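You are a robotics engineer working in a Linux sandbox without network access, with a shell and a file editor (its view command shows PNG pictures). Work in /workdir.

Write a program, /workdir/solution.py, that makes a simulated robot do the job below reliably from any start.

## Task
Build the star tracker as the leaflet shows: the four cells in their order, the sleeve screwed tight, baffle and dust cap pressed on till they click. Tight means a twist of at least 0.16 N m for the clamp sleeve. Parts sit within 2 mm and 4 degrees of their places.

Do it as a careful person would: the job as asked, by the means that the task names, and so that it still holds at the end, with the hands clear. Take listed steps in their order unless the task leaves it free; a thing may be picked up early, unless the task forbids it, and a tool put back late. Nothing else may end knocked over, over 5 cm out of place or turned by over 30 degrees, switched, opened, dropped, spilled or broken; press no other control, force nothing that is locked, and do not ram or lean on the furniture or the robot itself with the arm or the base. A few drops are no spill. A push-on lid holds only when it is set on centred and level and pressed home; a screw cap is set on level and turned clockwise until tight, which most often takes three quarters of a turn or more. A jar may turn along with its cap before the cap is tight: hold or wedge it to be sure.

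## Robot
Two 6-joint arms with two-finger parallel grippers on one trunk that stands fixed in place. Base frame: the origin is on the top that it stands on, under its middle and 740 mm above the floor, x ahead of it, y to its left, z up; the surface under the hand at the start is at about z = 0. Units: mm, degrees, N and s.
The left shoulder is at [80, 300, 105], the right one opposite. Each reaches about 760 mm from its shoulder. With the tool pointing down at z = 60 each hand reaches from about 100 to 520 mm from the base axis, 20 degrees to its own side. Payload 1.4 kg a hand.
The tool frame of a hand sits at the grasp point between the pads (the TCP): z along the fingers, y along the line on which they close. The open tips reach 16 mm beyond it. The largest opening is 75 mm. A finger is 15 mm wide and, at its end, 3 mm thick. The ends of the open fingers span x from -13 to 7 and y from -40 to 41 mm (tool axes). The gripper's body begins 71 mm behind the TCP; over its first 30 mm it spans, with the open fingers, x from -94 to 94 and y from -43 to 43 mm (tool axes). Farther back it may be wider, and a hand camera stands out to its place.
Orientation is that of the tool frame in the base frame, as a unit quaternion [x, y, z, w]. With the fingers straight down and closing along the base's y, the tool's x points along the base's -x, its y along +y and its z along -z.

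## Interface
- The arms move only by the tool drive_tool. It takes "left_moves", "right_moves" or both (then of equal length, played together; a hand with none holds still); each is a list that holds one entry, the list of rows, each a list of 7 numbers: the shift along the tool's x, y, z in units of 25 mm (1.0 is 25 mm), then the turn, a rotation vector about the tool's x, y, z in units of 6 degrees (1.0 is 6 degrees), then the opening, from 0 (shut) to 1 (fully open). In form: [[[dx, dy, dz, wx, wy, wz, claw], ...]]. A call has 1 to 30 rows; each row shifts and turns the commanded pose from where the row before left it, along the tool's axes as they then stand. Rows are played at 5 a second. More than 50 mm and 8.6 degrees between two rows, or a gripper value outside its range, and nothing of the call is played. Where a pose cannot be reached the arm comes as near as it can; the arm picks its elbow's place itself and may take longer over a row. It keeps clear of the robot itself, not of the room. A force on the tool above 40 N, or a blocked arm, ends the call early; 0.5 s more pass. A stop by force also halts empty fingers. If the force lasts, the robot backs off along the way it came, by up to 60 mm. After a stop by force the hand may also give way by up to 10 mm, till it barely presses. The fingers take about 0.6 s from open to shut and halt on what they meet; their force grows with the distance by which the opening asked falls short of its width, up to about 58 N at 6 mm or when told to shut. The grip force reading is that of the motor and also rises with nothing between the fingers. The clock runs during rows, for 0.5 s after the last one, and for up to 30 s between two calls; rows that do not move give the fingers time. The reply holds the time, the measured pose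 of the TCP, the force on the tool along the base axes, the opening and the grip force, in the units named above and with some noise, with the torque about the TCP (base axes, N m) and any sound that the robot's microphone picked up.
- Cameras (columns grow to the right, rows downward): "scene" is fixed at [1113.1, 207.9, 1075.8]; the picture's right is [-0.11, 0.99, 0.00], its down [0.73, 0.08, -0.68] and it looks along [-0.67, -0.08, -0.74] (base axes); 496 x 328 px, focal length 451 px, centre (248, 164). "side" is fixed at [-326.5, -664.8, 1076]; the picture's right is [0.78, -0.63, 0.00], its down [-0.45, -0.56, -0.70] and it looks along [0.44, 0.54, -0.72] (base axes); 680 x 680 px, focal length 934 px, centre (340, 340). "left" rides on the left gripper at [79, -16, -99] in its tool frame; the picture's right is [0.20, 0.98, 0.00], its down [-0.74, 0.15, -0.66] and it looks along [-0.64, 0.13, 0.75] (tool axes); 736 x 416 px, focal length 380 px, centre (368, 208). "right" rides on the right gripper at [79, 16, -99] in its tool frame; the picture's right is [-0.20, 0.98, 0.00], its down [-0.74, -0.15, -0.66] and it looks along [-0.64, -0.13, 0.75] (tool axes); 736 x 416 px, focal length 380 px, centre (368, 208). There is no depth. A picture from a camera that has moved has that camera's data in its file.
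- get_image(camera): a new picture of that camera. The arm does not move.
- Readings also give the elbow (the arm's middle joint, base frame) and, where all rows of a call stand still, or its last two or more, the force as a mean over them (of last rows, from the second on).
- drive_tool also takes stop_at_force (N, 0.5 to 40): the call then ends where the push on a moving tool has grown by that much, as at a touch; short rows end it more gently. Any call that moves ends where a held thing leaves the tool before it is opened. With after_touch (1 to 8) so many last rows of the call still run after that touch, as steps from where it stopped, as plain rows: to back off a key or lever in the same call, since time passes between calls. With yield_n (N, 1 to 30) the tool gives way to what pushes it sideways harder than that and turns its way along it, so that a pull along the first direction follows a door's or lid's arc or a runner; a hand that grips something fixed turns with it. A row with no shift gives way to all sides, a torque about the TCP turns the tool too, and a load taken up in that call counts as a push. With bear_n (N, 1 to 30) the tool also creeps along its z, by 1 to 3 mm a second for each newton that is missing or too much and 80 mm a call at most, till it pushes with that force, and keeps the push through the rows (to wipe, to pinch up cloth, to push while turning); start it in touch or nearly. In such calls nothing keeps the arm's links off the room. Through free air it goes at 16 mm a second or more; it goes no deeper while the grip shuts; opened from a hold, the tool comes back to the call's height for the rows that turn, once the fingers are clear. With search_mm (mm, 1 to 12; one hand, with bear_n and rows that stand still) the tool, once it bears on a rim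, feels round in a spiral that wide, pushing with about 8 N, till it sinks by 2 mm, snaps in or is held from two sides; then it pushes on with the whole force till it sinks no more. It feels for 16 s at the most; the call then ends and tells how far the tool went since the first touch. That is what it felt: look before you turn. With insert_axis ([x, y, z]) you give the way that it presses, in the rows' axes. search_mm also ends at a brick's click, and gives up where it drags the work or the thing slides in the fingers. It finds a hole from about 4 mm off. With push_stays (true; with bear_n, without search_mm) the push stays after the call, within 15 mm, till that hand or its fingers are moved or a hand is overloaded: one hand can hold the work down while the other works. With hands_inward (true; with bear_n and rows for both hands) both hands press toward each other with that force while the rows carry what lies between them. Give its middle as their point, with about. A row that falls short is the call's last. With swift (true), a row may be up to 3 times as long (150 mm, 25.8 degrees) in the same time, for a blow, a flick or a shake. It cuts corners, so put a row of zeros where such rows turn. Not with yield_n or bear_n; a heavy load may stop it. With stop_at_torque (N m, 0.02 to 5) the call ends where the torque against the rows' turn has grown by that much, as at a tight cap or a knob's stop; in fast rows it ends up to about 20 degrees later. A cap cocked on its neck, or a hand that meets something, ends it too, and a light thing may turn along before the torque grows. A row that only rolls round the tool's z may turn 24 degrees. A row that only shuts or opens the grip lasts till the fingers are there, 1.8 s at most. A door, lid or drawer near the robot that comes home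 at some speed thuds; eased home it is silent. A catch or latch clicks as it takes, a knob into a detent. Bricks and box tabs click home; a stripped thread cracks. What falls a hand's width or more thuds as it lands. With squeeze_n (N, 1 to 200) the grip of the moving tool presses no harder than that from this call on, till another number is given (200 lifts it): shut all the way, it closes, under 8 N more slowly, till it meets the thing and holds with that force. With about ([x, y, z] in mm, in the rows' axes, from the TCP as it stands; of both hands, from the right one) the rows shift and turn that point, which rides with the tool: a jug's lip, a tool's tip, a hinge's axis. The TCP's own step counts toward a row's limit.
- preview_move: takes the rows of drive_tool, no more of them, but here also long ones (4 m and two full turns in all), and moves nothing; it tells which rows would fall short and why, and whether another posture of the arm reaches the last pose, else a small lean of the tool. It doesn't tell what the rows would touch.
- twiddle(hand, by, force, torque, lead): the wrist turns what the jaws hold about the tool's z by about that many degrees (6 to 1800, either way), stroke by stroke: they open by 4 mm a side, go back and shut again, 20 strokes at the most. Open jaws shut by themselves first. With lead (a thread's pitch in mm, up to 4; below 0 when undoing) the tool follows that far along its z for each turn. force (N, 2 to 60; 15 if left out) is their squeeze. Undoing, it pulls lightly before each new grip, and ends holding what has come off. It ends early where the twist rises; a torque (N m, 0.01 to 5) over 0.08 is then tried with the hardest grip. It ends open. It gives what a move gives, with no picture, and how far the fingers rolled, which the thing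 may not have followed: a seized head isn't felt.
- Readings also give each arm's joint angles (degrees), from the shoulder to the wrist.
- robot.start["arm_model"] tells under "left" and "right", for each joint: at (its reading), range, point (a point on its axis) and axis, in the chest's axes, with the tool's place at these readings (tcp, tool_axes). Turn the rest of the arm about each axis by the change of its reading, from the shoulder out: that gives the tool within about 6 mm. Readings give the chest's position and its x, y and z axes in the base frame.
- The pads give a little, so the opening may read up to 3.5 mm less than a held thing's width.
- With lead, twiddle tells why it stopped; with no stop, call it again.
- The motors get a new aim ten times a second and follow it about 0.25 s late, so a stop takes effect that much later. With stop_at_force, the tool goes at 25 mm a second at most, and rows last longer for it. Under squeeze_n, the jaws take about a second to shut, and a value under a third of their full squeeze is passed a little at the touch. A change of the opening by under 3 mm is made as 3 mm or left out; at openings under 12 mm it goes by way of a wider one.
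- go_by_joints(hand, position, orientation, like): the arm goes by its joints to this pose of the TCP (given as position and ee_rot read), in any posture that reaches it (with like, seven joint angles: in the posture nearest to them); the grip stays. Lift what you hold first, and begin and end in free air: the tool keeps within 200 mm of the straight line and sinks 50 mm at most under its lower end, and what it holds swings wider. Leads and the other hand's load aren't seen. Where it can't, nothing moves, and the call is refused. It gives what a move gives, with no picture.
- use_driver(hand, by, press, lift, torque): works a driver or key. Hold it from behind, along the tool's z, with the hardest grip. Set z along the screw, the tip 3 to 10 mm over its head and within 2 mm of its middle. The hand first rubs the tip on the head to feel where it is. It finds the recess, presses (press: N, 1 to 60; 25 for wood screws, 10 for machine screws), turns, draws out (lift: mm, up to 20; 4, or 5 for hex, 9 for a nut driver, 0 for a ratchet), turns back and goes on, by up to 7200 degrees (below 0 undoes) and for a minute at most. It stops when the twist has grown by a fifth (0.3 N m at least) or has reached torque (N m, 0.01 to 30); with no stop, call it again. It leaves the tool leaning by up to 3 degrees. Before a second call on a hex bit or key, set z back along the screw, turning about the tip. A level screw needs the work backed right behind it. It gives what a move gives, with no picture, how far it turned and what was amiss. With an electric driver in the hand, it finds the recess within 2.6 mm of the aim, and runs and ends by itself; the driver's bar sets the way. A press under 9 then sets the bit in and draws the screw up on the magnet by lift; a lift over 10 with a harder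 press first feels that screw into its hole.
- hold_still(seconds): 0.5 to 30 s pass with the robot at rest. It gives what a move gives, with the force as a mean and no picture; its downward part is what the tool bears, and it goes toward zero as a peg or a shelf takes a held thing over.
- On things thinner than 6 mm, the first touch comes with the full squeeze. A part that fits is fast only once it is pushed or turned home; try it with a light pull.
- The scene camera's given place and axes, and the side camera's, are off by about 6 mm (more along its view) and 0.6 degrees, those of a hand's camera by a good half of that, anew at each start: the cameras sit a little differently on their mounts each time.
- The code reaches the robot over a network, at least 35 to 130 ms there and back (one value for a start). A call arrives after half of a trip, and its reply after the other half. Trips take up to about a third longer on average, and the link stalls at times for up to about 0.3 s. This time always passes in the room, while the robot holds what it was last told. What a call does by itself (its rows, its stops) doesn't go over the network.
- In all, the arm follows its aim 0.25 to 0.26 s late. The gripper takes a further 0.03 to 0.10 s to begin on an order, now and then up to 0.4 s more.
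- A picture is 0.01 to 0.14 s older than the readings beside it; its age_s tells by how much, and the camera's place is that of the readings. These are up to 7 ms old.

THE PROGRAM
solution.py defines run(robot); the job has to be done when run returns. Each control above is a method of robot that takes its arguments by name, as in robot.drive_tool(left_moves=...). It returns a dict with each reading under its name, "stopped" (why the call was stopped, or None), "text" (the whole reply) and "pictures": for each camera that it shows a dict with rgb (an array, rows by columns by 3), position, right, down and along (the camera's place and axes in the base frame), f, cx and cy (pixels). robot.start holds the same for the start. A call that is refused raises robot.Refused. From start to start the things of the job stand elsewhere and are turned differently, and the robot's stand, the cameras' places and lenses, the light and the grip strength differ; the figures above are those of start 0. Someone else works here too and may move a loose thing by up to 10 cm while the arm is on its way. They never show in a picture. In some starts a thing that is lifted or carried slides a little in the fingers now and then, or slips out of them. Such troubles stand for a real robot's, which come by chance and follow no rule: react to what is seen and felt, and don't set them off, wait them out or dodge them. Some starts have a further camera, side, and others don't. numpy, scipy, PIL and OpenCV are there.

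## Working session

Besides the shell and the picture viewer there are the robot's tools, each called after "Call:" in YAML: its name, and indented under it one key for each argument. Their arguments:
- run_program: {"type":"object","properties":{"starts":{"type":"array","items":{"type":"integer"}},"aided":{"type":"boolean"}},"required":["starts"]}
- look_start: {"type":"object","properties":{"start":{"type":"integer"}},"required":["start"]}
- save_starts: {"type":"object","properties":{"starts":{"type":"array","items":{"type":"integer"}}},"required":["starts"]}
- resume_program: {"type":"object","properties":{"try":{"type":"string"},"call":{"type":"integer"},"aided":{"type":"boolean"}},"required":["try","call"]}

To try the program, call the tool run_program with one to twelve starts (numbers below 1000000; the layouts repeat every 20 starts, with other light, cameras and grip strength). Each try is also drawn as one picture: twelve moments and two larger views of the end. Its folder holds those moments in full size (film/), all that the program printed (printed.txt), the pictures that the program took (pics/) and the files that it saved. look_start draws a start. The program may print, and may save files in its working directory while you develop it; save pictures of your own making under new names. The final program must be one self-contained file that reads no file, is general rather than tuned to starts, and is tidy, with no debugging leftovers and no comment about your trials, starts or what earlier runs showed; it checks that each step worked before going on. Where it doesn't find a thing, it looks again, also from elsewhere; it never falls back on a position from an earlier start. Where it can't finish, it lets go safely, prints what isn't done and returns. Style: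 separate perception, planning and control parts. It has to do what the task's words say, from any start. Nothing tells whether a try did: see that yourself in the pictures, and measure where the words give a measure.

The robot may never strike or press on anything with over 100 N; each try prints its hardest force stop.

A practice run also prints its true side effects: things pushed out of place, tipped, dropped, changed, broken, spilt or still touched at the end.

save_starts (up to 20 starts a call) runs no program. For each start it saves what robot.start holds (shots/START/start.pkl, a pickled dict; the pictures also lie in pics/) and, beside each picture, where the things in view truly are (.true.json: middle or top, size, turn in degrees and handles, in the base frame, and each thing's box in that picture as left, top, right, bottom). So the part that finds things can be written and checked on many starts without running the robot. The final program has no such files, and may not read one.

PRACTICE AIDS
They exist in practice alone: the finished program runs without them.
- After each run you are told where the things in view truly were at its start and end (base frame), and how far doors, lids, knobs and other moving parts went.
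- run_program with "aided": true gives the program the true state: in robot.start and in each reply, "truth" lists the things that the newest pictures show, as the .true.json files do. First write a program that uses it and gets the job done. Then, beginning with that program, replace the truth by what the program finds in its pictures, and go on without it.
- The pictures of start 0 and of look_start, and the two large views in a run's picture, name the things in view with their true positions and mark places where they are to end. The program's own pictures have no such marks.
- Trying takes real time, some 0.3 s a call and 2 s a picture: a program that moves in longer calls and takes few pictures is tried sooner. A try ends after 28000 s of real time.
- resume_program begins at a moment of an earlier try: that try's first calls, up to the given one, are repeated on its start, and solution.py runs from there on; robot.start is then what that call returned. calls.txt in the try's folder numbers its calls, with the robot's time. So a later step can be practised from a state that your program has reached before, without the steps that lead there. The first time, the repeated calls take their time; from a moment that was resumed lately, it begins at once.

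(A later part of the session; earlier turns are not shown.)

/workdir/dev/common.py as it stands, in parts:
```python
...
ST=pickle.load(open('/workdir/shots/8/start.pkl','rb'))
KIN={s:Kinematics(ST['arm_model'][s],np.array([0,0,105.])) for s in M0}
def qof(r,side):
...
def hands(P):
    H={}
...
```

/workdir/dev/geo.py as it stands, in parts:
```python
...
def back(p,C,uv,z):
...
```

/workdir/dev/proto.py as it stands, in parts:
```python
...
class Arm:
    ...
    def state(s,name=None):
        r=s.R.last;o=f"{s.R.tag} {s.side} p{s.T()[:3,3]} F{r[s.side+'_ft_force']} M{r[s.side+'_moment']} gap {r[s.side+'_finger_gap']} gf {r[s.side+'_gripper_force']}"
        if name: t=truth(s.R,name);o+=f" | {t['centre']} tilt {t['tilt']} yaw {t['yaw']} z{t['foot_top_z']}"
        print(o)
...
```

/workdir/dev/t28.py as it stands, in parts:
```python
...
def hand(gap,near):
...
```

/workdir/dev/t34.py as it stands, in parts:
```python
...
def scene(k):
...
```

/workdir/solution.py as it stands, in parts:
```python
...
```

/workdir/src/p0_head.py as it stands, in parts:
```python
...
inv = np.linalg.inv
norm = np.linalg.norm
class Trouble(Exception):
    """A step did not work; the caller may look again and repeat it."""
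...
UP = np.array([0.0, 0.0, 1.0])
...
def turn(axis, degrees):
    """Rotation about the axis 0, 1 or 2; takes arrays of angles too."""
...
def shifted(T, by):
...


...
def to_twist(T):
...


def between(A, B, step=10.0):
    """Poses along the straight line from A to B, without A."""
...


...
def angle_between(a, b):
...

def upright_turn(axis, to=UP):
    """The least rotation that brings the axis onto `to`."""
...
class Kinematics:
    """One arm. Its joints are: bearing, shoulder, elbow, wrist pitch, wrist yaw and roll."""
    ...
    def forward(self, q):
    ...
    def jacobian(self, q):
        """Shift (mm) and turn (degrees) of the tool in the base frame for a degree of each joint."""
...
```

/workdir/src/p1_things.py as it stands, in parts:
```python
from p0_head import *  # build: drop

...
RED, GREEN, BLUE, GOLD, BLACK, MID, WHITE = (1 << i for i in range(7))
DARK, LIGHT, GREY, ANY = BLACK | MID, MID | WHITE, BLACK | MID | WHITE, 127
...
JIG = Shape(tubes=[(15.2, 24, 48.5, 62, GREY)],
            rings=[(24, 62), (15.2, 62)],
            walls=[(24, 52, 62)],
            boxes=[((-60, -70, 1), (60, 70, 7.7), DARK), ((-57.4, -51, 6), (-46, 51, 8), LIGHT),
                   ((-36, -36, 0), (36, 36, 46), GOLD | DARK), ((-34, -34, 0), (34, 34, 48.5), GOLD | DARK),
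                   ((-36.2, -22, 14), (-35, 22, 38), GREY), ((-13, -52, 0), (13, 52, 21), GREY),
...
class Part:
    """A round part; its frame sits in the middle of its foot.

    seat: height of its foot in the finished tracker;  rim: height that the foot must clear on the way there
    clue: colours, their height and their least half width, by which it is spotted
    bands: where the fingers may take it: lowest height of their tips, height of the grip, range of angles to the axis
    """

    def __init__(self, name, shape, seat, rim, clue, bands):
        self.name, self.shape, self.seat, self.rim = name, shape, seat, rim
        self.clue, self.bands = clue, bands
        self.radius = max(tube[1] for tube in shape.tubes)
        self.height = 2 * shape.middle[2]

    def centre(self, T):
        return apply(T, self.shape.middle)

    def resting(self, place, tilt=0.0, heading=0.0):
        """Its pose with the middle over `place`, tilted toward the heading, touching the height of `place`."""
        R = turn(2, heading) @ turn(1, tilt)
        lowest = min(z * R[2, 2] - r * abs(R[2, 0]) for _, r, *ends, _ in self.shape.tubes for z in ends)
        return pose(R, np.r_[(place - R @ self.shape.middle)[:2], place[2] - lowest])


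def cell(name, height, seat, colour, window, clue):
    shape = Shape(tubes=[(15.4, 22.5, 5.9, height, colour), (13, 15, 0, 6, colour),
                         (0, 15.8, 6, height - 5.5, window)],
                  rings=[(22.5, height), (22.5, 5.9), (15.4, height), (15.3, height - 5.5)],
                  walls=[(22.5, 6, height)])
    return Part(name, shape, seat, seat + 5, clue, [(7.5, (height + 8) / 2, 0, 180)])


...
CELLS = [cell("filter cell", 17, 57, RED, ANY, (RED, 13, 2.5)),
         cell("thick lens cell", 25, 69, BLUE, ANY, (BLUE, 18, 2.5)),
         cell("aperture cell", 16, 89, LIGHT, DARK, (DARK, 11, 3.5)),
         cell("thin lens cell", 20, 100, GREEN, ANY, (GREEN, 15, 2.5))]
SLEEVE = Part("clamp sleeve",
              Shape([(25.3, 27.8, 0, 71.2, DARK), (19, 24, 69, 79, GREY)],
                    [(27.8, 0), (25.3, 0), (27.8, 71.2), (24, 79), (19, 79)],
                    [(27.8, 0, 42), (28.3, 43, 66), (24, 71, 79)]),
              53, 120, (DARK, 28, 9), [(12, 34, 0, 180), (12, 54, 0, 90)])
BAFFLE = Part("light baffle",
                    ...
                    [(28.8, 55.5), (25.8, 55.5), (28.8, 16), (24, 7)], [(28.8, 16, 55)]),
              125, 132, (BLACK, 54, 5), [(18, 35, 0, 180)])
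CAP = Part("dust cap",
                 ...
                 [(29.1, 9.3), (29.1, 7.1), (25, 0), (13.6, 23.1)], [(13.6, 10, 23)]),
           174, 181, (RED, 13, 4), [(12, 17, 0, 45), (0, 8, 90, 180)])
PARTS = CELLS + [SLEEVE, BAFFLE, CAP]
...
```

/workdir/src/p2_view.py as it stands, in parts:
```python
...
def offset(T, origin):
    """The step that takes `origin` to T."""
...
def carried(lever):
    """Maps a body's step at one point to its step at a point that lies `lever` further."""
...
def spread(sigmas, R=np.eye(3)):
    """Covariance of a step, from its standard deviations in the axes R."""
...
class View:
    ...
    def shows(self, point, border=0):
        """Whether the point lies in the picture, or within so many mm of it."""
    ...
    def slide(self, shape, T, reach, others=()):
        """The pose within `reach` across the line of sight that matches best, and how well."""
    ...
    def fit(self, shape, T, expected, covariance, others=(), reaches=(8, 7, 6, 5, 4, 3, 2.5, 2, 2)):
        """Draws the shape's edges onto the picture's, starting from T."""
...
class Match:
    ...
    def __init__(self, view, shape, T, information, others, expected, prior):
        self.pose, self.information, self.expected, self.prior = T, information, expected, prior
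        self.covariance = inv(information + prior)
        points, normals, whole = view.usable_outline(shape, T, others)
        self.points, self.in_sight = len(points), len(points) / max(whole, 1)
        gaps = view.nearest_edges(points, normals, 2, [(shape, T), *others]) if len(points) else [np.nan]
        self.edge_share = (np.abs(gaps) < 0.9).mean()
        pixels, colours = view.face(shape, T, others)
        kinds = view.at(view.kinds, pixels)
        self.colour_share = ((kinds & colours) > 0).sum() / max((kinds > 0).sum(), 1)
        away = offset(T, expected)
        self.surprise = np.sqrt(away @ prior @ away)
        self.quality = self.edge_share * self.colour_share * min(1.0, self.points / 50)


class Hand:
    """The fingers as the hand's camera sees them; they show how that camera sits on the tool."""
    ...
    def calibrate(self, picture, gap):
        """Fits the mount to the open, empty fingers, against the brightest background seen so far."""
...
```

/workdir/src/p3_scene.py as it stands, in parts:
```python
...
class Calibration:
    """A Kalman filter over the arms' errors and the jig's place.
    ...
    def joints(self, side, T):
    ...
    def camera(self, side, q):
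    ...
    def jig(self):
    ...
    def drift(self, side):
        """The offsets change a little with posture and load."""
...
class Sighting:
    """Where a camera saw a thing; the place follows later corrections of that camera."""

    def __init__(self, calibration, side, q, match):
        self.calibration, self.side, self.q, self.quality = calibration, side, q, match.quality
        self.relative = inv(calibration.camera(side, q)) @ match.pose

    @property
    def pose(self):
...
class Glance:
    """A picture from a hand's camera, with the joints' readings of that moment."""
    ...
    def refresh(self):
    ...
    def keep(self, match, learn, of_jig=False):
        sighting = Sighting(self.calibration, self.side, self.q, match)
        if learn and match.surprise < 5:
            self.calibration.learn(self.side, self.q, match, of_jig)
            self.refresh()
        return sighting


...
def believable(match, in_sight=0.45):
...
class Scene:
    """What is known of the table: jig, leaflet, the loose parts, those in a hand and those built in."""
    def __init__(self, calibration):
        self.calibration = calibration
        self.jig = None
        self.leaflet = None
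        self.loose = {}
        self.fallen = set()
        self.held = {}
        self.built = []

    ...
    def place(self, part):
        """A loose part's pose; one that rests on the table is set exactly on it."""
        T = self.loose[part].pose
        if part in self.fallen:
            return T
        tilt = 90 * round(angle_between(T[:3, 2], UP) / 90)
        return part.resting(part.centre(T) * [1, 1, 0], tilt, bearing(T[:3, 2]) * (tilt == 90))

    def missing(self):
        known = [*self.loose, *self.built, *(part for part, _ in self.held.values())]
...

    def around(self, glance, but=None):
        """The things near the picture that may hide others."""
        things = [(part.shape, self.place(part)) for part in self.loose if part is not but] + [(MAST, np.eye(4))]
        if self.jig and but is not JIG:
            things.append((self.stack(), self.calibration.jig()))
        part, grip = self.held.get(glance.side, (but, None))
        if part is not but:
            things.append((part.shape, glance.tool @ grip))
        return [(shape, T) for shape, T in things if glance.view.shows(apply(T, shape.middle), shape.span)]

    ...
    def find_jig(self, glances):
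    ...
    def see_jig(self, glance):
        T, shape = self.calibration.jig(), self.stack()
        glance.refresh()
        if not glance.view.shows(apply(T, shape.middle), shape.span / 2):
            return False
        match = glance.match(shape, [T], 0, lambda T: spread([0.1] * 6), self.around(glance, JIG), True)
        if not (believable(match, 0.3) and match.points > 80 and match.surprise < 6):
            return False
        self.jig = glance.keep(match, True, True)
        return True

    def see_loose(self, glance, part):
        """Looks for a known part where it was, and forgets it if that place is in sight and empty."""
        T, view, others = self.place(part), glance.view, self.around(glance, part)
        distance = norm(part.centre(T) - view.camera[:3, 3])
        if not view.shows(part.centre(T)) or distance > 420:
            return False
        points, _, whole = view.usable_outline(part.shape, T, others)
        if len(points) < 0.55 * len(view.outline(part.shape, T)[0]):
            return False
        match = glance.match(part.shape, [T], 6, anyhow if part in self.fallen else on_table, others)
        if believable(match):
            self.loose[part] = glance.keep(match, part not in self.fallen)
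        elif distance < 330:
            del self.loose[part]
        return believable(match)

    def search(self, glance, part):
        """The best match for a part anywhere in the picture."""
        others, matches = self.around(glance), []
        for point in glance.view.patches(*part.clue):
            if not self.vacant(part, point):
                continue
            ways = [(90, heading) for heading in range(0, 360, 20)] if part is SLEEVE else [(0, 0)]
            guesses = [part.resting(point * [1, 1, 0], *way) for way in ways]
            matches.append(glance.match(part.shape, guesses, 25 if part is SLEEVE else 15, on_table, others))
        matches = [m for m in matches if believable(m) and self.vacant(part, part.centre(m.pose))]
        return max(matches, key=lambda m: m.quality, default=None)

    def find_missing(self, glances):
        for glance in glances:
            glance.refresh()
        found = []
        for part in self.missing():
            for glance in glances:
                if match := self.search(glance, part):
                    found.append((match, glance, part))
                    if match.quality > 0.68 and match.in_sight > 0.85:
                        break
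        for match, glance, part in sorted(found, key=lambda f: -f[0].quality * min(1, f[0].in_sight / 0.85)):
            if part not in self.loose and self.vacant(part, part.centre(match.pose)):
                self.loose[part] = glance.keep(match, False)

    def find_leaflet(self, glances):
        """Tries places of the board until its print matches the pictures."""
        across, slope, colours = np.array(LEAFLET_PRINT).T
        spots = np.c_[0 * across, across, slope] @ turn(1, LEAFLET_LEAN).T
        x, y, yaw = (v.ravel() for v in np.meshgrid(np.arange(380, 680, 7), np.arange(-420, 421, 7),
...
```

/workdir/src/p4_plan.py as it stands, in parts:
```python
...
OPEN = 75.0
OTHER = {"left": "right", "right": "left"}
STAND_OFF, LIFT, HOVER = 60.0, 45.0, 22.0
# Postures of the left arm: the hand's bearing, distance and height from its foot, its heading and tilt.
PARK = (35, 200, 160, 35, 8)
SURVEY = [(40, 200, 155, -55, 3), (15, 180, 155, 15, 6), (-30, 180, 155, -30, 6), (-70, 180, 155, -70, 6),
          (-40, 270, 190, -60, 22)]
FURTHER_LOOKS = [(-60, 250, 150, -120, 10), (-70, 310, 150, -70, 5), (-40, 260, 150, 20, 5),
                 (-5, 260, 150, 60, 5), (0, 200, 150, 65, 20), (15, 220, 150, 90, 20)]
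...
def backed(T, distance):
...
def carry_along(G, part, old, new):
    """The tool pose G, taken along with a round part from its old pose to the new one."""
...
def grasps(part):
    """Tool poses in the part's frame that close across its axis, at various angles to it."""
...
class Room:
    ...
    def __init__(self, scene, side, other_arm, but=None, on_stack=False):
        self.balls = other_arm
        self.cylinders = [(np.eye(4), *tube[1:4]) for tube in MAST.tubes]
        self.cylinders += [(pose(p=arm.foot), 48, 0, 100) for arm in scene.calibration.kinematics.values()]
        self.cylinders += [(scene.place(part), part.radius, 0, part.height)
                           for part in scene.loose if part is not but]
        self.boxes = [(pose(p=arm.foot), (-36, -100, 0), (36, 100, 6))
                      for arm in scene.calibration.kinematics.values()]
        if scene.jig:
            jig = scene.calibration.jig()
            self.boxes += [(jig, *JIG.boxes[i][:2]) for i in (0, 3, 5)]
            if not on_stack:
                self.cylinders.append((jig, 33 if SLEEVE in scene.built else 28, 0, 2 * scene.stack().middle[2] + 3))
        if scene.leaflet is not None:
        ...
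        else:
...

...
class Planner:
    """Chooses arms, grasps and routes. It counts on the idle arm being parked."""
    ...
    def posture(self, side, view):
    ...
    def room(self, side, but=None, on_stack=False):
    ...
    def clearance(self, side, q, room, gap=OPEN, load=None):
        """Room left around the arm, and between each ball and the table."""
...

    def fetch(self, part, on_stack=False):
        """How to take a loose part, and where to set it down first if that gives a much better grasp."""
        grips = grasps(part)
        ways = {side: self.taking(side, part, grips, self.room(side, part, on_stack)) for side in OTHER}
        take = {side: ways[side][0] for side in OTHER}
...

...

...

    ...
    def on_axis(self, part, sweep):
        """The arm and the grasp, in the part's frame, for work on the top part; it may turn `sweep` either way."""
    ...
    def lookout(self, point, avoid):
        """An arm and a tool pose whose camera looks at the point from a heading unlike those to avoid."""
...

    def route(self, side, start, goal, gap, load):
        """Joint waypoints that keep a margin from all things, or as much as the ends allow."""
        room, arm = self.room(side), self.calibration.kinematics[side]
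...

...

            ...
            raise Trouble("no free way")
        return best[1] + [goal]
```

```bash
cd /workdir && python3 - <<'E'
import pickle,glob
log=pickle.load(open('/workdir/runs/020_start20/log.pkl','rb'))
r=[r for n,k,r in log if n=='get_image'][0];print(r.keys());print(r['text'][-300:]);print({k:v for k,v in r['pictures']['left'].items() if k!='rgb'})
seen=set()
for f in sorted(glob.glob('runs/0[01]*/log.pkl')):
    for n,k,r in pickle.load(open(f,'rb')):
        if r.get('heard') or r.get('stopped'):
            x=(repr(r.get('heard')),str(r.get('stopped'))[:150])
            if x not in seen:seen.add(x);print(f,n,x)
        for l in r['text'].split('\n'):
            if ('reach' in l or 'short' in l) and l[:30] not in seen: seen.add(l[:30]);print('   ',n,l[:260],'|',r.get('stopped'),[k for k in r if not k.startswith(('left_','right_'))])
E
```

```text
dict_keys(['stopped', 'text', 'taken', 'truth', 'pictures', 'tag'])
taken
{'position': array([152.5, 489.1, 252.1]), 'right': array([ 0.6836,  0.7298, -0.0088]), 'down': array([ 0.5291, -0.4872,  0.6948]), 'along': array([ 0.5028, -0.4796, -0.7191]), 'f': 380.3, 'cx': 368.0, 'cy': 208.0, 'age_s': 0.083}
runs/007_start8/log.pkl drive_tool ("'thud'", 'stopped in row 6 (left hand): the held thing left the tool; the commanded pose is now the measured one')
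runs/008_start8/log.pkl drive_tool ('None', 'stopped in row 3 (right hand): the force on the tool passed its limit at 40 N (the readings are from after the stop); the commanded pose is now the me')
    drive_tool left hand out of reach, approached as far as the arm can: row 1 (row 1: the arm would meet the robot's body; short by 4.0 mm and 5.0 degrees) | None ['stopped', 'text', 't', 'left hand out of reach, approached as far as the arm can', "left joints allow a turn about the tool's z of", 'chest position', 'chest axes', 'stops so far', 'truth', 'pictures', 'tag']
runs/008_start8/log.pkl drive_tool ('None', 'stopped in row 5 (left hand): the force on the tool passed its limit at 50 N (the readings are from after the stop); the commanded pose is now the mea')
    drive_tool right hand out of reach, approached as far as the arm can: row 2 (row 2: joint 4 at its end (1 is at the shoulder); short by 10.0 mm and 0.0 degrees) | None ['stopped', 'text', 't', 'right hand out of reach, approached as far as the arm can', "right joints allow a turn about the tool's z of", 'chest position', 'chest axes', 'truth', 'pictures', 'tag']
runs/010_start8/log.pkl drive_tool ('None', 'stopped in row 1 (right hand): the force on the tool passed its limit at 40 N (the readings are from after the stop); the commanded pose is now the me')
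runs/013_start8/log.pkl drive_tool ('None', 'stopped in row 2 (right hand): the force on the tool passed its limit at 41 N (the readings are from after the stop); the commanded pose is now the me')
runs/013_start8/log.pkl drive_tool ('None', 'stopped in row 6 (right hand): the force on the tool passed its limit at 66 N (the readings are from after the stop); the commanded pose is now the me')
runs/014_start8/log.pkl twiddle ('None', 'the arm has no room for the strokes')
runs/017_start8/log.pkl drive_tool ('None', 'stopped in row 3 (right hand): the held thing left the tool; the commanded pose is now the measured one')
runs/018_start8/log.pkl drive_tool ("'snap'", 'None')
```

```bash
cd /workdir && cat > src/p5_control.py <<'E'
from p4_plan import *  # build: drop


# ======================================================================================
# Control
# ======================================================================================

class Link:
    """The robot, with its latest readings and the number of clicks that it has heard."""

    def __init__(self, robot):
        self.robot, self.readings, self.clicks = robot, robot.start, 0

    def call(self, control, **arguments):
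        try:
            reply = getattr(self.robot, control)(**arguments)
        except self.robot.Refused as refusal:
            raise Trouble(str(refusal))
        if "left_position" in reply:
            self.readings = reply
        self.clicks += any(sound in str(reply.get("heard")) for sound in ("snap", "click"))
        return reply

    def tool(self, side):
        return pose(Rotation.from_quat(self.readings[side + "_ee_rot"]).as_matrix(), self.readings[side + "_position"])

    def mount(self, side):
        """The camera's nominal pose on the tool; to be asked before the first move."""
        picture = self.robot.start["pictures"][side]
        axes = Rotation.from_matrix(np.array([picture[k] for k in ("right", "down", "along")]).T)
        return inv(self.tool(side)) @ pose(axes.as_matrix(), picture["position"])


class Arm:
    """Moves one arm. Its joints stick: each stops short of its command by a lag that is learnt as it goes."""

    LAGS = {1: np.array([0.4, 0.95, 1.0, 1.35, 1.05, 0.85]), -1: -np.array([0.4, 1.3, 1.15, 1.35, 1.05, 0.7])}
    STIFFNESS = np.array([80, 80, 80, 10, 10, 10.0])

    def __init__(self, link, side, calibration):
        self.link, self.side, self.calibration = link, side, calibration
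        self.kinematics = calibration.kinematics[side]
        self.command, self.opening = self.q, OPEN
        self.lags, self.ways = dict(self.LAGS), np.zeros(6)

    def reading(self, name):
        return self.link.readings[f"{self.side}_{name}"]

    @property
    def q(self):
        """The joints' readings, made finer by the reading of the tool's pose."""
        mirror = 1 if self.side == "left" else -1
        q = (np.delete(self.reading("joint angles"), 2) - [0, 0, 0, 0, 90, 0]) * [-mirror, 1, 1, 1, mirror, -mirror]
        system = np.vstack([self.kinematics.jacobian(q), 1.5 * np.eye(6)])
        miss = offset(self.link.tool(self.side), self.kinematics.forward(q))
        return q + np.linalg.lstsq(system, np.r_[miss, np.zeros(6)], rcond=None)[0]

    @property
    def tool(self):
        return self.calibration.tool(self.side, self.q)

    @property
    def gap(self):
        return self.reading("finger_gap")

    def send(self, commands, **options):
        """Plays joint commands as rows."""
        commands = np.clip(commands, Kinematics.LIMITS[:, 0], Kinematics.LIMITS[:, 1])
        if np.isnan(commands).any():
            raise Trouble("a pose is out of reach")
        rows = []
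        for command in commands:
            for count in range(1, 200):
                poses = self.kinematics.forward(np.linspace(self.command, command, count + 1))
                steps = to_twist(inv(poses[:-1]) @ poses[1:])
                if norm(steps[:, :3], axis=1).max() < 40 and norm(steps[:, 3:], axis=1).max() < 8:
                    break
            rows += np.c_[steps[:, :3] / 25, steps[:, 3:] / 6, np.full(count, self.opening / OPEN)].tolist()
            self.command = command
        for first in range(0, len(rows), 30):
            reply = self.link.call("drive_tool", **{self.side + "_moves": [rows[first:first + 30]]}, **options)
            if reply["stopped"] or "out of reach" in reply["text"]:
                print("STOP", reply["stopped"], [l for l in reply["text"].split("\n") if "out of reach" in l])  # debug
                self.take_over(reset=not reply["stopped"])
                raise Trouble(reply["stopped"] or "a pose is out of reach")

    def take_over(self, reset):
        """Goes on from where the arm stands."""
        self.command, self.ways = self.q, np.zeros(6)
        if reset:
            T = self.kinematics.forward(self.command)
            self.link.call("go_by_joints", hand=self.side, position=T[:3, 3].tolist(),
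                           orientation=Rotation.from_matrix(T[:3, :3]).as_quat().tolist())

    def lag(self, ways, otherwise):
        return np.select([ways > 0, ways < 0], [self.lags[1], self.lags[-1]], otherwise)

    def note(self, before, ways, learn):
        self.ways = np.where(ways != 0, ways, self.ways)
        q = self.q
        for way, usual in self.LAGS.items():
            seen = np.clip(self.command - q, usual - 1, usual + 1)
            moving = learn & (ways == way) & ((q - before) * way > 0.2)
            self.lags[way] = self.lags[way] + 0.6 * moving * (seen - self.lags[way])

    def follow(self, waypoints, free=True):
        """Goes through joint waypoints and comes to rest; `free` tells that it touches nothing."""
        if np.isnan(waypoints).any():
            raise Trouble("a pose is out of reach")
        at = before = self.q
        lag, ways, commands = self.command - at, np.zeros(6), []
        for q in waypoints:
            moving = np.abs(q - at) > 0.2
            before = np.where(moving & (np.sign(q - at) != ways), at, before)
            ways, at = np.where(moving, np.sign(q - at), ways), np.where(moving, q, at)
            commands.append(at + self.lag(ways, lag))
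        self.send(commands + commands[-1:] * 2)
        self.note(before, ways, free)

    def line(self, goal, step=10.0, free=True):
        self.follow(self.calibration.joints(self.side, between(self.tool, goal, step)), free)

    def nudge(self, step, free):
        before, ways = self.q, np.sign(step)
        lag = self.command - before
        turning = (ways != 0) & (ways != self.ways)
        self.send([self.command + step + 0.9 * turning * (self.lag(ways, lag) - lag)] * 3)
        self.note(before, ways, free)

    def trim(self, goal, point, tolerances, tries, free=True):
        """Brings a point of the tool to where the goal pose has it, with as few joints as will do.

        tolerances: sideways, height, tilt and heading
        """
        weights = 1 / np.array(tolerances, float)[[0, 0, 1, 2, 2, 3]]
        for _ in range(tries):
            miss = offset(goal @ pose(p=point), self.tool @ pose(p=point)) * weights
            if max(norm(miss[:2]), abs(miss[2]), norm(miss[3:5]), abs(miss[5])) < 1:
                break
            J = weights[:, None] * (carried(self.tool[:3, :3] @ point) @ self.kinematics.jacobian(self.q))
            options = []
            for chosen in (np.arange(1, 64)[:, None] >> np.arange(6) & 1).astype(bool):
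                step = np.zeros(6)
                step[chosen] = np.linalg.lstsq(J[:, chosen], miss, rcond=None)[0]
                scatter = np.where(np.sign(step) == self.ways, 0.08, 0.16) * chosen * norm(J, axis=0)
                options.append((norm(miss - J @ step) ** 2 + norm(scatter) ** 2, step))
            self.nudge(min(options, key=lambda option: option[0])[1], free)

    def open(self, opening=OPEN):
        if abs(self.opening - opening) > 1 or abs(self.gap - opening) > 3:
            self.opening = opening
            self.send([self.command] * 3)

    def shut(self, squeeze):
        self.opening = 0.0
        self.send([self.command], squeeze_n=squeeze)
        self.send([self.command] * 2)

    def push_down(self, command, force):
        """Leans on what is under the hand, from the command that just touches it."""
        torques = self.kinematics.jacobian(self.q)[2] * -force * np.degrees(1e-3)
        self.send([command + np.degrees(torques / self.STIFFNESS)] * 3)
E
cat > src/p6_task.py <<'E'
from p5_control import *  # build: drop


# ======================================================================================
# The task
# ======================================================================================

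SQUEEZE, HARDEST = 40, 200
SWEEP = 45
TIGHT = 0.42


class Builder:
    """Does the steps of the leaflet, and looks after each whether it worked."""

    def __init__(self, robot):
        self.link = Link(robot)
        chest = np.array(robot.start["chest position"]).round()
        kinematics = {side: Kinematics(robot.start["arm_model"][side], chest) for side in OTHER}
        self.calibration = Calibration(kinematics, {side: Hand(self.link.mount(side)) for side in OTHER})
        self.scene = Scene(self.calibration)
        self.planner = Planner(self.scene)
        self.arms = {side: Arm(self.link, side, self.calibration) for side in OTHER}

    # ---- moving about and looking

    def go(self, side, q):
        arm = self.arms[side]
        vias = self.planner.route(side, arm.q, q, arm.gap, self.scene.held.get(side))
        arm.follow([via for via in vias for _ in range(2)] + [q])

    def park(self, side):
        q = self.planner.posture(side, PARK)
        if np.abs(self.arms[side].q - q).max() > 3:
            self.go(side, q)

    def travel(self, side, T):
        self.park(OTHER[side])
        self.go(side, self.calibration.joints(side, T))

    def picture(self, side):
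        self.calibration.drift(side)
        return self.link.call("get_image", camera=side)["pictures"][side], self.arms[side].q, self.arms[side].gap

    def observe(self, side):
        """Takes a picture and returns the things that were found in it."""
        return self.scene.take_in(Glance(self.calibration, side, *self.picture(side)))

    def tour(self, views):
        """Pictures from these postures of both arms; they also show how the cameras sit."""
        glances = []
        for side in OTHER:
            self.park(OTHER[side])
            pictures = []
            for view in views:
                self.go(side, self.planner.posture(side, view))
                pictures.append(self.picture(side))
                self.calibration.hands[side].calibrate(pictures[-1][0], pictures[-1][2])
            glances += [Glance(self.calibration, side, *picture) for picture in pictures]
        return glances

    def survey(self):
        for side, arm in self.arms.items():
            arm.follow([self.planner.posture(side, view) for view in (DRAWN_IN, DRAWN_IN, PARK)])
        glances = []
        for views in (SURVEY, FURTHER_LOOKS):
            glances += self.tour(views)
            self.scene.take_in_all(glances)
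            if (self.scene.jig and self.scene.leaflet is not None and not self.scene.missing()
                    and min(hand.agreement for hand in self.calibration.hands.values()) > 0.8):
                break
        print("survey", [round(h.agreement, 2) for h in self.calibration.hands.values()], [p.name for p in self.scene.missing()], self.calibration.state)  # debug
        if not self.scene.jig:
            raise Trouble("the jig is not to be found")

    def find(self, part):
        """Looks for a missing part near its last place, then all over the table."""
        headings = []
        while part not in self.scene.loose and part in self.scene.last_place and len(headings) < 4:
            side, T, heading = self.planner.lookout(self.scene.last_place[part], headings)
            headings.append(heading)
            self.travel(side, T)
            self.observe(side)
        for side in OTHER:
            for view in SURVEY + FURTHER_LOOKS:
                if part in self.scene.loose:
                    return
                self.park(OTHER[side])
                self.go(side, self.planner.posture(side, view))
                self.observe(side)
        if part not in self.scene.loose:
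            raise Trouble(f"the {part.name} is not to be found")

    # ---- taking and setting down

    def close_in(self, side, part, G, opening=OPEN):
        """Brings the open fingers round a loose part, to the tool pose G as the pictures correct it."""
        arm, planned = self.arms[side], self.scene.place(part)

        def corrected():
            if part not in self.observe(side):
                raise Trouble(f"the {part.name} is not where it was")
            if norm(part.centre(self.scene.loose[part].pose) - part.centre(planned)) > 25:
                raise Trouble(f"the {part.name} has moved")
            return carry_along(G, part, planned, self.scene.loose[part].pose)

        self.travel(side, backed(G, STAND_OFF))
        goal = corrected()
        arm.open(opening)
        arm.line(backed(goal, 28))
        goal = corrected()
        arm.trim(backed(goal, 28), (0, 0, 28), (2, 3, 2, 4), 2)
        arm.line(goal, 7)
        arm.trim(goal, (0, 0, 10), (1.2, 1.0, 1.5, 4), 3)
        return goal

    def grasp(self, side, part, squeeze):
        self.arms[side].shut(squeeze)
        if not part.fits(self.arms[side].gap):
            self.scene.lose(part)
            raise Trouble(f"the fingers missed the {part.name}")

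    def take(self, part):
        """Takes a part up; returns the arm, and the pose for it on the table if it needs another grasp."""
        self.find(part)
        fetch = self.planner.fetch(part)
        arm = self.arms[fetch.side]
        self.close_in(fetch.side, part, fetch.pose, fetch.opening)
        tool = arm.tool
        self.grasp(fetch.side, part, SQUEEZE)
        self.scene.pick_up(fetch.side, part, tool)
        self.lift(fetch.side)
        return fetch.side, fetch.relay

    def lift(self, side):
        """Raises a held part straight up till it is clear, of the stack too if it is over it."""
        arm, (part, grip) = self.arms[side], self.scene.held[side]
        foot = (arm.tool @ grip)[:3, 3]
        rise = part.rim + HOVER - foot[2] if self.scene.over_stack(foot) else min(LIFT, 110 - foot[2])
        if rise > 2:
            arm.line(shifted(arm.tool, UP * rise))

    def release(self, side):
        """Lets go and draws the fingers back."""
        arm = self.arms[side]
        if side in self.scene.held:
            self.scene.put_down(side, arm.q)
        arm.open()
        arm.line(backed(arm.tool, STAND_OFF))

    def set_down(self, side, wish=None):
        arm = self.arms[side]
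        self.see_held(side)
        part, grip = self.scene.held[side]
        G = self.planner.set_down(side, part, grip, wish)
        self.travel(side, shifted(G, UP * LIFT))
        self.see_held(side)
        G = carry_along(G, part, G @ self.scene.held[side][1], G @ grip)
        arm.line(shifted(G, UP * 4), 7)
        arm.trim(G, (0, 0, 0), (4, 1, 2, 6), 2, free=False)
        self.release(side)
        self.link.call("hold_still", seconds=3)
        self.observe(side)

    def see_held(self, side):
        part = self.scene.held[side][0]
        seen = self.observe(side) if part.fits(self.arms[side].gap) else []
        if part not in seen:
            raise Trouble(f"the {part.name} is not seen in the hand")
        return seen

    # ---- building

    def aim(self, side, height):
        """The tool pose that has the held part upright on the stack's axis, with its foot at this height."""
        (part, grip), tool, jig = self.scene.held[side], self.arms[side].tool, self.scene.jig.pose
        return carry_along(tool, part, tool @ grip, jig @ pose(p=(0, 0, height)))

    def miss(self, side, height):
        """How far the held part is from there: sideways, in height, in tilt."""
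        T = inv(self.scene.jig.pose) @ self.arms[side].tool @ self.scene.held[side][1]
        print("   miss", height, T[:3, 3] - [0, 0, height], round(angle_between(T[:3, 2], UP), 1), "grip", to_twist(self.scene.held[side][1]))  # debug
        return norm(T[:2, 3]), T[2, 3] - height, angle_between(T[:3, 2], UP)

    def align(self, side, height, tolerance):
        """Looks and corrects until the held part hangs over the stack at this height."""
        arm = self.arms[side]
        for _ in range(6):
            if JIG not in self.see_held(side):
                raise Trouble("the jig is not seen")
            sideways, high, tilt = self.miss(side, height)
            if sideways < tolerance and abs(high) < 1 + tolerance and tilt < 2:
                return
            goal, foot = self.aim(side, height), self.scene.held[side][1][:3, 3]
            if max(sideways, abs(high)) > 5:
                arm.line(shifted(goal, UP * min(4, sideways)), 6)
            arm.trim(goal, foot, (0.6 * tolerance, 1, 1, 5), 4)
        if sideways > tolerance + 1:
            raise Trouble("the hand does not settle over the stack")

    def set_on(self, side):
        """Lowers the held part onto the stack and lets go of it."""
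        arm = self.arms[side]
        self.see_held(side)
        part, grip = self.scene.held[side]
        G = self.planner.seat(side, part, grip)
        if G is None:
            return self.set_down(side)
        self.travel(side, shifted(G, UP * (part.rim - part.seat + HOVER)))
        rest = part.seat + part.proud
        for _ in range(3):
            self.align(side, part.rim + 3.5, 0.8)
            heights = np.linspace(part.rim - 2, rest, 2 + int((part.rim - rest) / 14))
            for height in heights if part.rim - rest > 3.5 else [rest]:
                arm.trim(self.aim(side, height), self.scene.held[side][1][:3, 3], (0.7, 1.2, 1.2, 5), 2, free=False)
                if part.rim - height > 10 or height == rest:
                    self.see_held(side)
                    if self.miss(side, height)[1] > 4:
                        break
            if self.miss(side, rest)[1] < 2.5:
                break
            arm.line(self.aim(side, part.rim + 4), 5, free=False)
        self.release(side)
        self.observe(side)

    def mount(self, part):
        """Gets a part onto the stack, unless it sits there already."""
        for _ in range(4):
            if self.scene.sits(part, part.proud):
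                return
            holder = [side for side, (held, _) in self.scene.held.items() if held is part]
            side, relay = (holder[0], None) if holder else self.take(part)
            if relay is None:
                self.set_on(side)
            else:
                self.set_down(side, relay)
        if not self.scene.sits(part, part.proud):
            raise Trouble(f"the {part.name} does not sit right")

    def screw(self, part):
        """Turns the sleeve clockwise, stroke by stroke, until the twist shows that it is tight."""
        side, grip = self.planner.on_axis(part, SWEEP)
        arm = self.arms[side]
        T = shifted(self.calibration.jig(), self.scene.place(part)[:3, 3] - self.calibration.jig()[:3, 3])
        start = self.close_in(side, part, T @ pose(turn(2, SWEEP)) @ grip)
        axis = pose(p=self.scene.jig.pose[:3, 3] @ np.zeros((3, 3)) + part.centre(self.scene.loose[part].pose))

        def turned(*angles):
            return self.calibration.joints(side, axis @ pose(turn(2, -np.array(angles))) @ inv(axis) @ start)

        for stroke in range(20):  # debug
            self.grasp(side, part, SQUEEZE)
            angle, twist, twists = 0, 0, []
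            while angle < 2 * SWEEP and twist < TIGHT:
                step = 10 if twist < 0.19 else 3
                arm.follow(turned(angle + step / 2, angle + step), free=False)
                angle, twist = angle + step, arm.reading("moment")[2]
                twists.append(twist)  # debug
            print("stroke", stroke, twists)  # debug
            if twist >= TIGHT:
                break
            arm.open()
            arm.follow(turned(*np.linspace(angle, 0, 13)[1:]))
            arm.trim(start, (0, 0, 0), (1.2, 2, 2, 5), 2)
        arm.follow(turned(angle - 3), free=False)
        self.release(side)
        self.observe(side)
        if twist < TIGHT:
            raise Trouble("the sleeve does not get tight")

    def press(self, part, clicks):
        """Takes a part that rests on the stack and presses it home, harder and harder, until it clicks."""
        side, grip = self.planner.on_axis(part, 0)
        arm = self.arms[side]
        T = shifted(self.calibration.jig(), self.scene.place(part)[:3, 3] - self.calibration.jig()[:3, 3])
        self.close_in(side, part, T @ grip)
        self.grasp(side, part, HARDEST)
        touching = arm.command
        for force in range(8, 45, 4):
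            arm.push_down(touching, force)
            print("   push", force, arm.reading("ft_force"), arm.gap, self.link.clicks)  # debug
            if self.link.clicks > clicks or arm.reading("ft_force")[2] > 35:
                break
        arm.push_down(touching, 0)
        arm.ways[:] = 0
        self.release(side)
        self.observe(side)
        if self.link.clicks == clicks:
            raise Trouble(f"the {part.name} does not click")

    def install(self, part):
        clicks = self.link.clicks
        for attempt in range(8):
            self.planner.whim = 4.0 * attempt
            try:
                print("==", part.name, attempt, self.link.readings["t"])  # debug
                self.mount(part)
                if part is SLEEVE:
                    self.screw(part)
                elif part not in CELLS:
                    self.press(part, clicks)
                return self.scene.build_in(part)
            except Trouble as trouble:
                print("TROUBLE", trouble)  # debug
                last = trouble
                self.recover()
        raise last

    def recover(self):
        """Brings both hands into the clear after a step has gone wrong."""
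        for side, arm in self.arms.items():
            if side in self.scene.held and not self.scene.held[side][0].fits(arm.gap):
                self.scene.drop(side, arm.q)
            if side in self.scene.held:
                self.lift(side)
            elif self.planner.hemmed_in(side, arm.q):
                self.release(side)
            else:
                arm.open()

    def build(self):
        self.survey()
        for part in PARTS:
            self.install(part)

    def finish(self):
        """Sets down what is held and takes the hands away."""
        for side in OTHER:
            try:
                if side in self.scene.held:
                    self.set_down(side)
                self.park(side)
            except Trouble as trouble:
                print(f"The {side} hand is not parked: {trouble}.")


def run(robot):
    builder = Builder(robot)
    try:
        builder.build()
    except Trouble as trouble:
        left = ", ".join(part.name for part in PARTS if part not in builder.scene.built)
        print(f"Stopped: {trouble}. Not fitted: {left}.")
    builder.finish()
E
python3 - <<'E'
import re
p='/workdir/src/p6_task.py';s=open(p).read()
s=s.replace("pose(p=self.scene.jig.pose[:3, 3] @ np.zeros((3, 3)) + part.centre(self.scene.loose[part].pose))","pose(p=part.centre(self.scene.loose[part].pose))").replace("for stroke in range(20):  # debug","for stroke in range(20):")
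open(p,'w').write(s)
p='/workdir/src/p4_plan.py';s=open(p).read()
s=s.replace("PARK = (35, 200, 160, 35, 8)","DRAWN_IN, PARK = (0, 210, 160, 0, 10), (35, 200, 160, 35, 8)").replace("return best[1] + [goal]","return best[1]").replace('"""Joint waypoints that keep','"""Joint waypoints between the two that keep')
s=s.replace("def fetch(self, part, on_stack=False):","def fetch(self, part):").replace("        grips = grasps(part)\n        ways =","        grips, on_stack = grasps(part), self.scene.over_stack(part.centre(self.scene.place(part)))\n        ways =")
s=s.replace('''    def route(self''','''    def hemmed_in(self, side, q):
        return self.clearance(side, q, self.room(side))[0] < 14 or self.calibration.tool(side, q)[2, 3] < 45

    def route(self''')
s=s.replace('''        self.boxes = [(pose(p=arm.foot)''','''        self.cylinders += [(pose(p=place * [1, 1, 0]), part.radius, 0, part.height)
                           for part, place in scene.last_place.items() if part in scene.missing()]
        self.boxes = [(pose(p=arm.foot)''')
s=s.replace('''        if scene.jig:
''','''        if not scene.jig:
            self.boxes.append((np.eye(4), (0, -600, 0), (600, 600, 65)))
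        else:
''')
open(p,'w').write(s)
p='/workdir/src/p1_things.py';s=open(p).read()
s=s.replace("def __init__(self, name, shape, seat, rim, clue, bands):\n        self.name, self.shape, self.seat, self.rim = name, shape, seat, rim","def __init__(self, name, shape, seat, rim, proud, clue, bands, widths):\n        self.name, self.shape, self.seat, self.rim, self.proud = name, shape, seat, rim, proud").replace("self.clue, self.bands = clue, bands","self.clue, self.bands, self.widths = clue, bands, widths")
s=s.replace("    clue: colours,","    proud: how much higher it rests until it is screwed or pressed home\n    clue: colours,")
s=s.replace("seat + 5, clue, [(7.5, (height + 8) / 2, 0, 180)])","seat + 5, 0, clue, [(7.5, (height + 8) / 2, 0, 180)], [45])").replace("53, 120, (DARK","53, 120, 3, (DARK").replace("(12, 54, 0, 90)])","(12, 54, 0, 90)], [56.5])").replace("125, 132, (BLACK","125, 132, 4, (BLACK").replace("[(18, 35, 0, 180)])","[(18, 35, 0, 180)], [58])").replace("174, 181, (RED","174, 181, 4, (RED").replace("(0, 8, 90, 180)])","(0, 8, 90, 180)], [27.5, 58])")
s=s.replace('''    def centre(self, T):''','''    def fits(self, gap):
        """Whether fingers shut to this gap may have it between them."""
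        return any(-5 < gap - width < 3 for width in self.widths)

    def centre(self, T):''')
open(p,'w').write(s)

p='/workdir/src/p3_scene.py';s=open(p).read()
s=s.replace('''    def __init__(self, calibration, side, q, match):
        self.calibration, self.side, self.q, self.quality = calibration, side, q, match.quality
        self.relative = inv(calibration.camera(side, q)) @ match.pose
''','''    def __init__(self, calibration, side, q, T):
        self.calibration, self.side, self.q = calibration, side, q
        self.relative = inv(calibration.camera(side, q)) @ T
''').replace("Sighting(self.calibration, self.side, self.q, match)","Sighting(self.calibration, self.side, self.q, match.pose)")
s=s.replace('''        self.fallen = set()
        self.held = {}
''','''        self.last_place = {}
        self.fallen = set()
        self.held = {}
        self.taken_as = None
''')
s=s.replace('''    def around(self''','''    def over_stack(self, point):
        return norm((point - self.calibration.jig()[:3, 3])[:2]) < 25 and point[2] > 45

    def sits(self, part, proud):
        """Whether a loose part was seen to sit square on the stack, at most that much above its seat."""
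        if part not in self.loose:
            return False
        T = inv(self.jig.pose) @ self.loose[part].pose
        if self.over_stack(self.loose[part].pose[:3, 3]): print("   sits", part.name, part.centre(T) - part.shape.middle - [0, 0, part.seat], round(angle_between(T[:3, 2], UP), 1))  # debug
        miss = part.centre(T) - part.shape.middle - UP * part.seat
        return norm(miss[:2]) < 2.2 and -2.5 < miss[2] < proud + 2.2 and angle_between(T[:3, 2], UP) < 4.5

    def lose(self, part):
        self.last_place[part] = part.centre(self.loose.pop(part).pose)

    def pick_up(self, side, part, tool):
        """The fingers centre the part and set its axis square to the line on which they close."""
        T = inv(tool) @ self.loose.pop(part).pose
        R = upright_turn(T[:3, 2], T[:3, 2] * [1, 0, 1]) @ T[:3, :3]
        self.taken_as = pose(R, part.centre(T) * [1, 0, 1] - R @ part.shape.middle)
        self.held[side] = part, self.taken_as

    def put_down(self, side, q):
        part, grip = self.held.pop(side)
        T = self.calibration.tool(side, q) @ grip
        self.loose[part] = Sighting(self.calibration, side, q, T)
        if self.over_stack(T[:3, 3]) or T[2, 3] > 40:
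            self.fallen.add(part)
        else:
            self.fallen.discard(part)

    def drop(self, side, q):
        part, _ = self.held.pop(side)
        self.last_place[part] = self.calibration.tool(side, q)[:3, 3] * [1, 1, 0] + 15 * UP
        self.fallen.add(part)

    def build_in(self, part):
        del self.loose[part]
        self.built.append(part)

    def around(self''')
s=s.replace('''        match = glance.match(part.shape, [T], 6, anyhow if part in self.fallen else on_table, others)
        if believable(match):
            self.loose[part] = glance.keep(match, part not in self.fallen)
        elif distance < 330:
            del self.loose[part]
        return believable(match)
''','''        match = glance.match(part.shape, [T], 6, anyhow if part in self.fallen else on_table, others)
        if self.over_stack(T[:3, 3]):
            seat = self.jig.pose @ pose(p=(0, 0, part.seat + part.proud))
            seated = glance.match(part.shape, [seat], 3, lambda T: spread([0.7, 0.7, 2, 1.5, 1.5, 0.1]), others)
            print("   seated?", seated, match)  # debug
            if believable(seated) and (not believable(match) or seated.quality > 0.9 * match.quality):
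                match = seated
        if believable(match):
            self.loose[part] = glance.keep(match, part not in self.fallen)
        elif distance < 330:
            print("   lost", part.name, match)  # debug
            self.lose(part)
        return believable(match)

    def see_held(self, glance):
        """Finds how the part sits in the fingers, where it may have slid."""
        part, grip = self.held[glance.side]
        view, tool, others = glance.view, glance.tool, self.around(glance, part)

        def fitted(start, expected, sigmas):
            lever = carried(tool[:3, :3] @ (expected[:3, 3] - (0, 0, 8)))
            return view.fit(part.shape, start, tool @ expected, lever @ spread(sigmas, tool[:3, :3]) @ lever.T,
                            others, (12, 10, 8, 6, 5, 4, 3, 2, 2))

        match = fitted(tool @ grip, self.taken_as, [1.5, 0.7, 1.5, 1, 1.5, 1])
        print("   held", match)  # debug
        if match.quality < 0.5 or match.surprise > 3.5:
            guesses = [tool @ pose(p=(0, 0, 8)) @ pose(turn(1, a)) @ pose(p=(0, 0, -8)) @ grip for a in (0, -12, 12, -25, 25)]
            starts = [view.slide(part.shape, T, 14, others)[0] for T in guesses]
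            slid = max((fitted(T, inv(tool) @ T, [5, 1, 5, 2, 8, 2]) for T in starts), key=lambda m: m.quality)
            print("   slid?", slid)  # debug
            if slid.quality > match.quality + 0.05:
                match, self.taken_as = slid, inv(tool) @ slid.pose
        if believable(match, 0.3):
            self.held[glance.side] = part, inv(tool) @ match.pose
        return believable(match, 0.3)
''')
s=s.replace('''            guesses = [part.resting(point * [1, 1, 0], *way) for way in ways]
            matches.append(glance.match(part.shape, guesses, 25 if part is SLEEVE else 15, on_table, others))
''','''            if part in self.fallen:
                ways = [(0, 0), (180, 0)] + [(90, heading) for heading in range(0, 360, 20)]
            guesses = [part.resting(point * [1, 1, 0], *way) for way in ways]
            matches.append(glance.match(part.shape, guesses, 25 if len(ways) > 1 else 15,
                                        anyhow if part in self.fallen else on_table, others))
''')
s=s.replace('''                self.loose[part] = glance.keep(match, False)
''','''                self.loose[part] = glance.keep(match, False)
                print("   found", part.name, to_twist(match.pose), match)  # debug
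''')
s+='''
    def take_in(self, glance):
        """Brings all up to date with a picture, and returns the things that it shows."""
        seen = [self.held[glance.side][0]] if glance.side in self.held and self.see_held(glance) else []
        seen += [JIG] * self.see_jig(glance)
        seen += [part for part in list(self.loose) if self.see_loose(glance, part)]
        missing = self.missing()
        self.find_missing([glance])
        return seen + [part for part in missing if part in self.loose]

    def take_in_all(self, glances):
        if self.jig or self.find_jig(glances):
            for glance in glances:
                self.see_jig(glance)
            self.find_missing(glances)
            for glance in glances:
                glance.refresh()
                for part in list(self.loose):
                    self.see_loose(glance, part)
            self.find_missing(glances)
            self.find_leaflet(glances)
'''
s=s.replace('''        if not (believable(match, 0.3) and match.points > 80''','''        print("   jig", match)  # debug
        if not (believable(match, 0.3) and match.points > 80''')
open(p,'w').write(s)
p='/workdir/src/p2_view.py';s=open(p).read()
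s=s.replace('''self.points / 50)
''','''self.points / 50)

    def __repr__(self): return f"[n{self.points} sight{self.in_sight:.2f} e{self.edge_share:.2f} c{self.colour_share:.2f} s{self.surprise:.1f}]"  # debug
''')
open(p,'w').write(s)
E
cat > dev/build.py <<'E'
import sys,glob,re
final='final' in sys.argv;out=[]
for f in sorted(glob.glob('/workdir/src/p*.py')):
    ls=[l for l in open(f).read().split('\n') if not l.endswith('# build: drop') and not(final and l.endswith('# debug'))]
    out.append('\n'.join(ls).strip('\n'))
s='\n\n\n'.join(out)+'\n';s=re.sub(r'\n{4,}','\n\n\n',s)
if not final: s+='\n\nimport sys;sys.path.insert(0,"/workdir/dev")\nimport harness\nrun=harness.wrap(run,globals())\n'
open('/workdir/solution.py','w').write(s);compile(s,'s','exec');print(len(s.split('\n')),'lines')
E
cat > dev/harness.py <<'E'
import sys,pickle,traceback,time,numpy as np,cv2,copy
np.set_printoptions(suppress=True,linewidth=200,precision=1)
class Log:
    def __init__(s,robot): s._r=robot;s.start=robot.start;s.Refused=robot.Refused;s.log=[('start',{},robot.start)];s.npic=0;s.b=None;s.prev={}
    def __getattr__(s,n):
        f=getattr(s._r,n)
        def g(**k):
            r=f(**k);c=dict(r,tag=str(len(s.log)))
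            if n=='get_image':
                print(f'  pic {s.npic} call {len(s.log)} {k["camera"]}');s.npic+=1
                b=s.b;sc=b.scene
                c['state']=dict(x=b.calibration.state.copy(),P=b.calibration.covariance.copy(),mount={a:h.mount for a,h in b.calibration.hands.items()},loose={p.name:v.pose for p,v in sc.loose.items()},held={a:(p.name,g) for a,(p,g) in sc.held.items()},built=[p.name for p in sc.built],fallen=[p.name for p in sc.fallen],taken=sc.taken_as,jig=sc.jig and sc.jig.pose,leaflet=sc.leaflet)
                cur={t['name']:t for t in r.get('truth') or []}
                for nm,t in cur.items():
                    v=(tuple(t['centre']),t['tilt'])
                    if nm in s.prev and s.prev[nm]!=v: print('     TRUE',nm,t['centre'],'tilt',t['tilt'],'z',t['foot_top_z'])
                    s.prev[nm]=v
            if r.get('heard'):print('  HEARD',r['heard'],'call',len(s.log))
            s.log.append((n,k,c));return r
        return g
def wrap(run,G):
    def go(robot):
        out=sys.stdout;sys.stdout=open('out.txt','w',buffering=1);R=Log(robot);B=G['Builder'];init=B.__init__;t0=time.process_time()
        def new(s,r): init(s,r);R.b=s
        B.__init__=new
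        try: run(R)
        except Exception: traceback.print_exc(file=sys.stdout);print('EXC',traceback.format_exc()[-300:],file=out)
        finally:
            print('END',R.b.link.readings['t'],'calls',len(R.log),'pics',R.npic,'cpu',round(time.process_time()-t0));pickle.dump(R.log,open('log.pkl','wb'))
            txt=open('out.txt').read().split('\n');print(*[l[:90] for l in txt if l.startswith(('TROUBLE','Stopped','END'))][-6:],sep='\n',file=out)
    return go
E
python3 dev/build.py && cd dev && python3 -c "
import sys;sys.path.insert(0,'/workdir');import solution"
```

```text
1800 lines
```

Call:
run_program:
  starts: [41]
  aided: true

```text
start 41: the program ran to its end; ended at 272 s after 201 calls; force stops 0; side effects: none; picture: runs/023_start41/film.png
truly, at the start (base frame, mm): filter cell middle [122.0, -138.0, 9.0], turned 106.0 degrees; thick lens cell middle [410.0, -124.0, 13.0], turned -59.0 degrees; aperture cell middle [231.0, 219.0, 8.0], turned -55.0 degrees; thin lens cell middle [284.0, -282.0, 10.0], turned -46.0 degrees; clamp sleeve middle [432.0, 114.0, 28.0], turned -20.0 degrees; light baffle middle [260.0, 55.0, 28.0], turned -70.0 degrees; dust cap middle [316.0, 290.0, 12.0], turned 81.0 degrees; leaflet middle [606.0, -74.0, 133.0], turned -92.0 degrees
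truly, at the end (base frame, mm): filter cell middle [280.0, -80.0, 66.0], turned 137.0 degrees; thick lens cell middle [280.0, -80.0, 82.0], turned -45.0 degrees; aperture cell middle [280.0, -80.0, 97.0], turned -116.0 degrees; thin lens cell middle [281.0, -80.0, 110.0], turned 16.0 degrees; clamp sleeve middle [367.0, -373.0, 28.0], turned 1.0 degrees; light baffle middle [260.0, 55.0, 28.0], turned -70.0 degrees; dust cap middle [316.0, 290.0, 12.0], turned 81.0 degrees; sensor housing middle [40.0, 730.0, 35.0], turned -90.0 degrees
TROUBLE the jig is not seen
TROUBLE the jig is not seen
TROUBLE the jig is not seen
TROUBLE the jig is not seen
Stopped: the jig is not seen. Not fitted: clamp sleeve, light baffle, dust cap.
END 272.1 calls 202 pics 69 cpu 24
```

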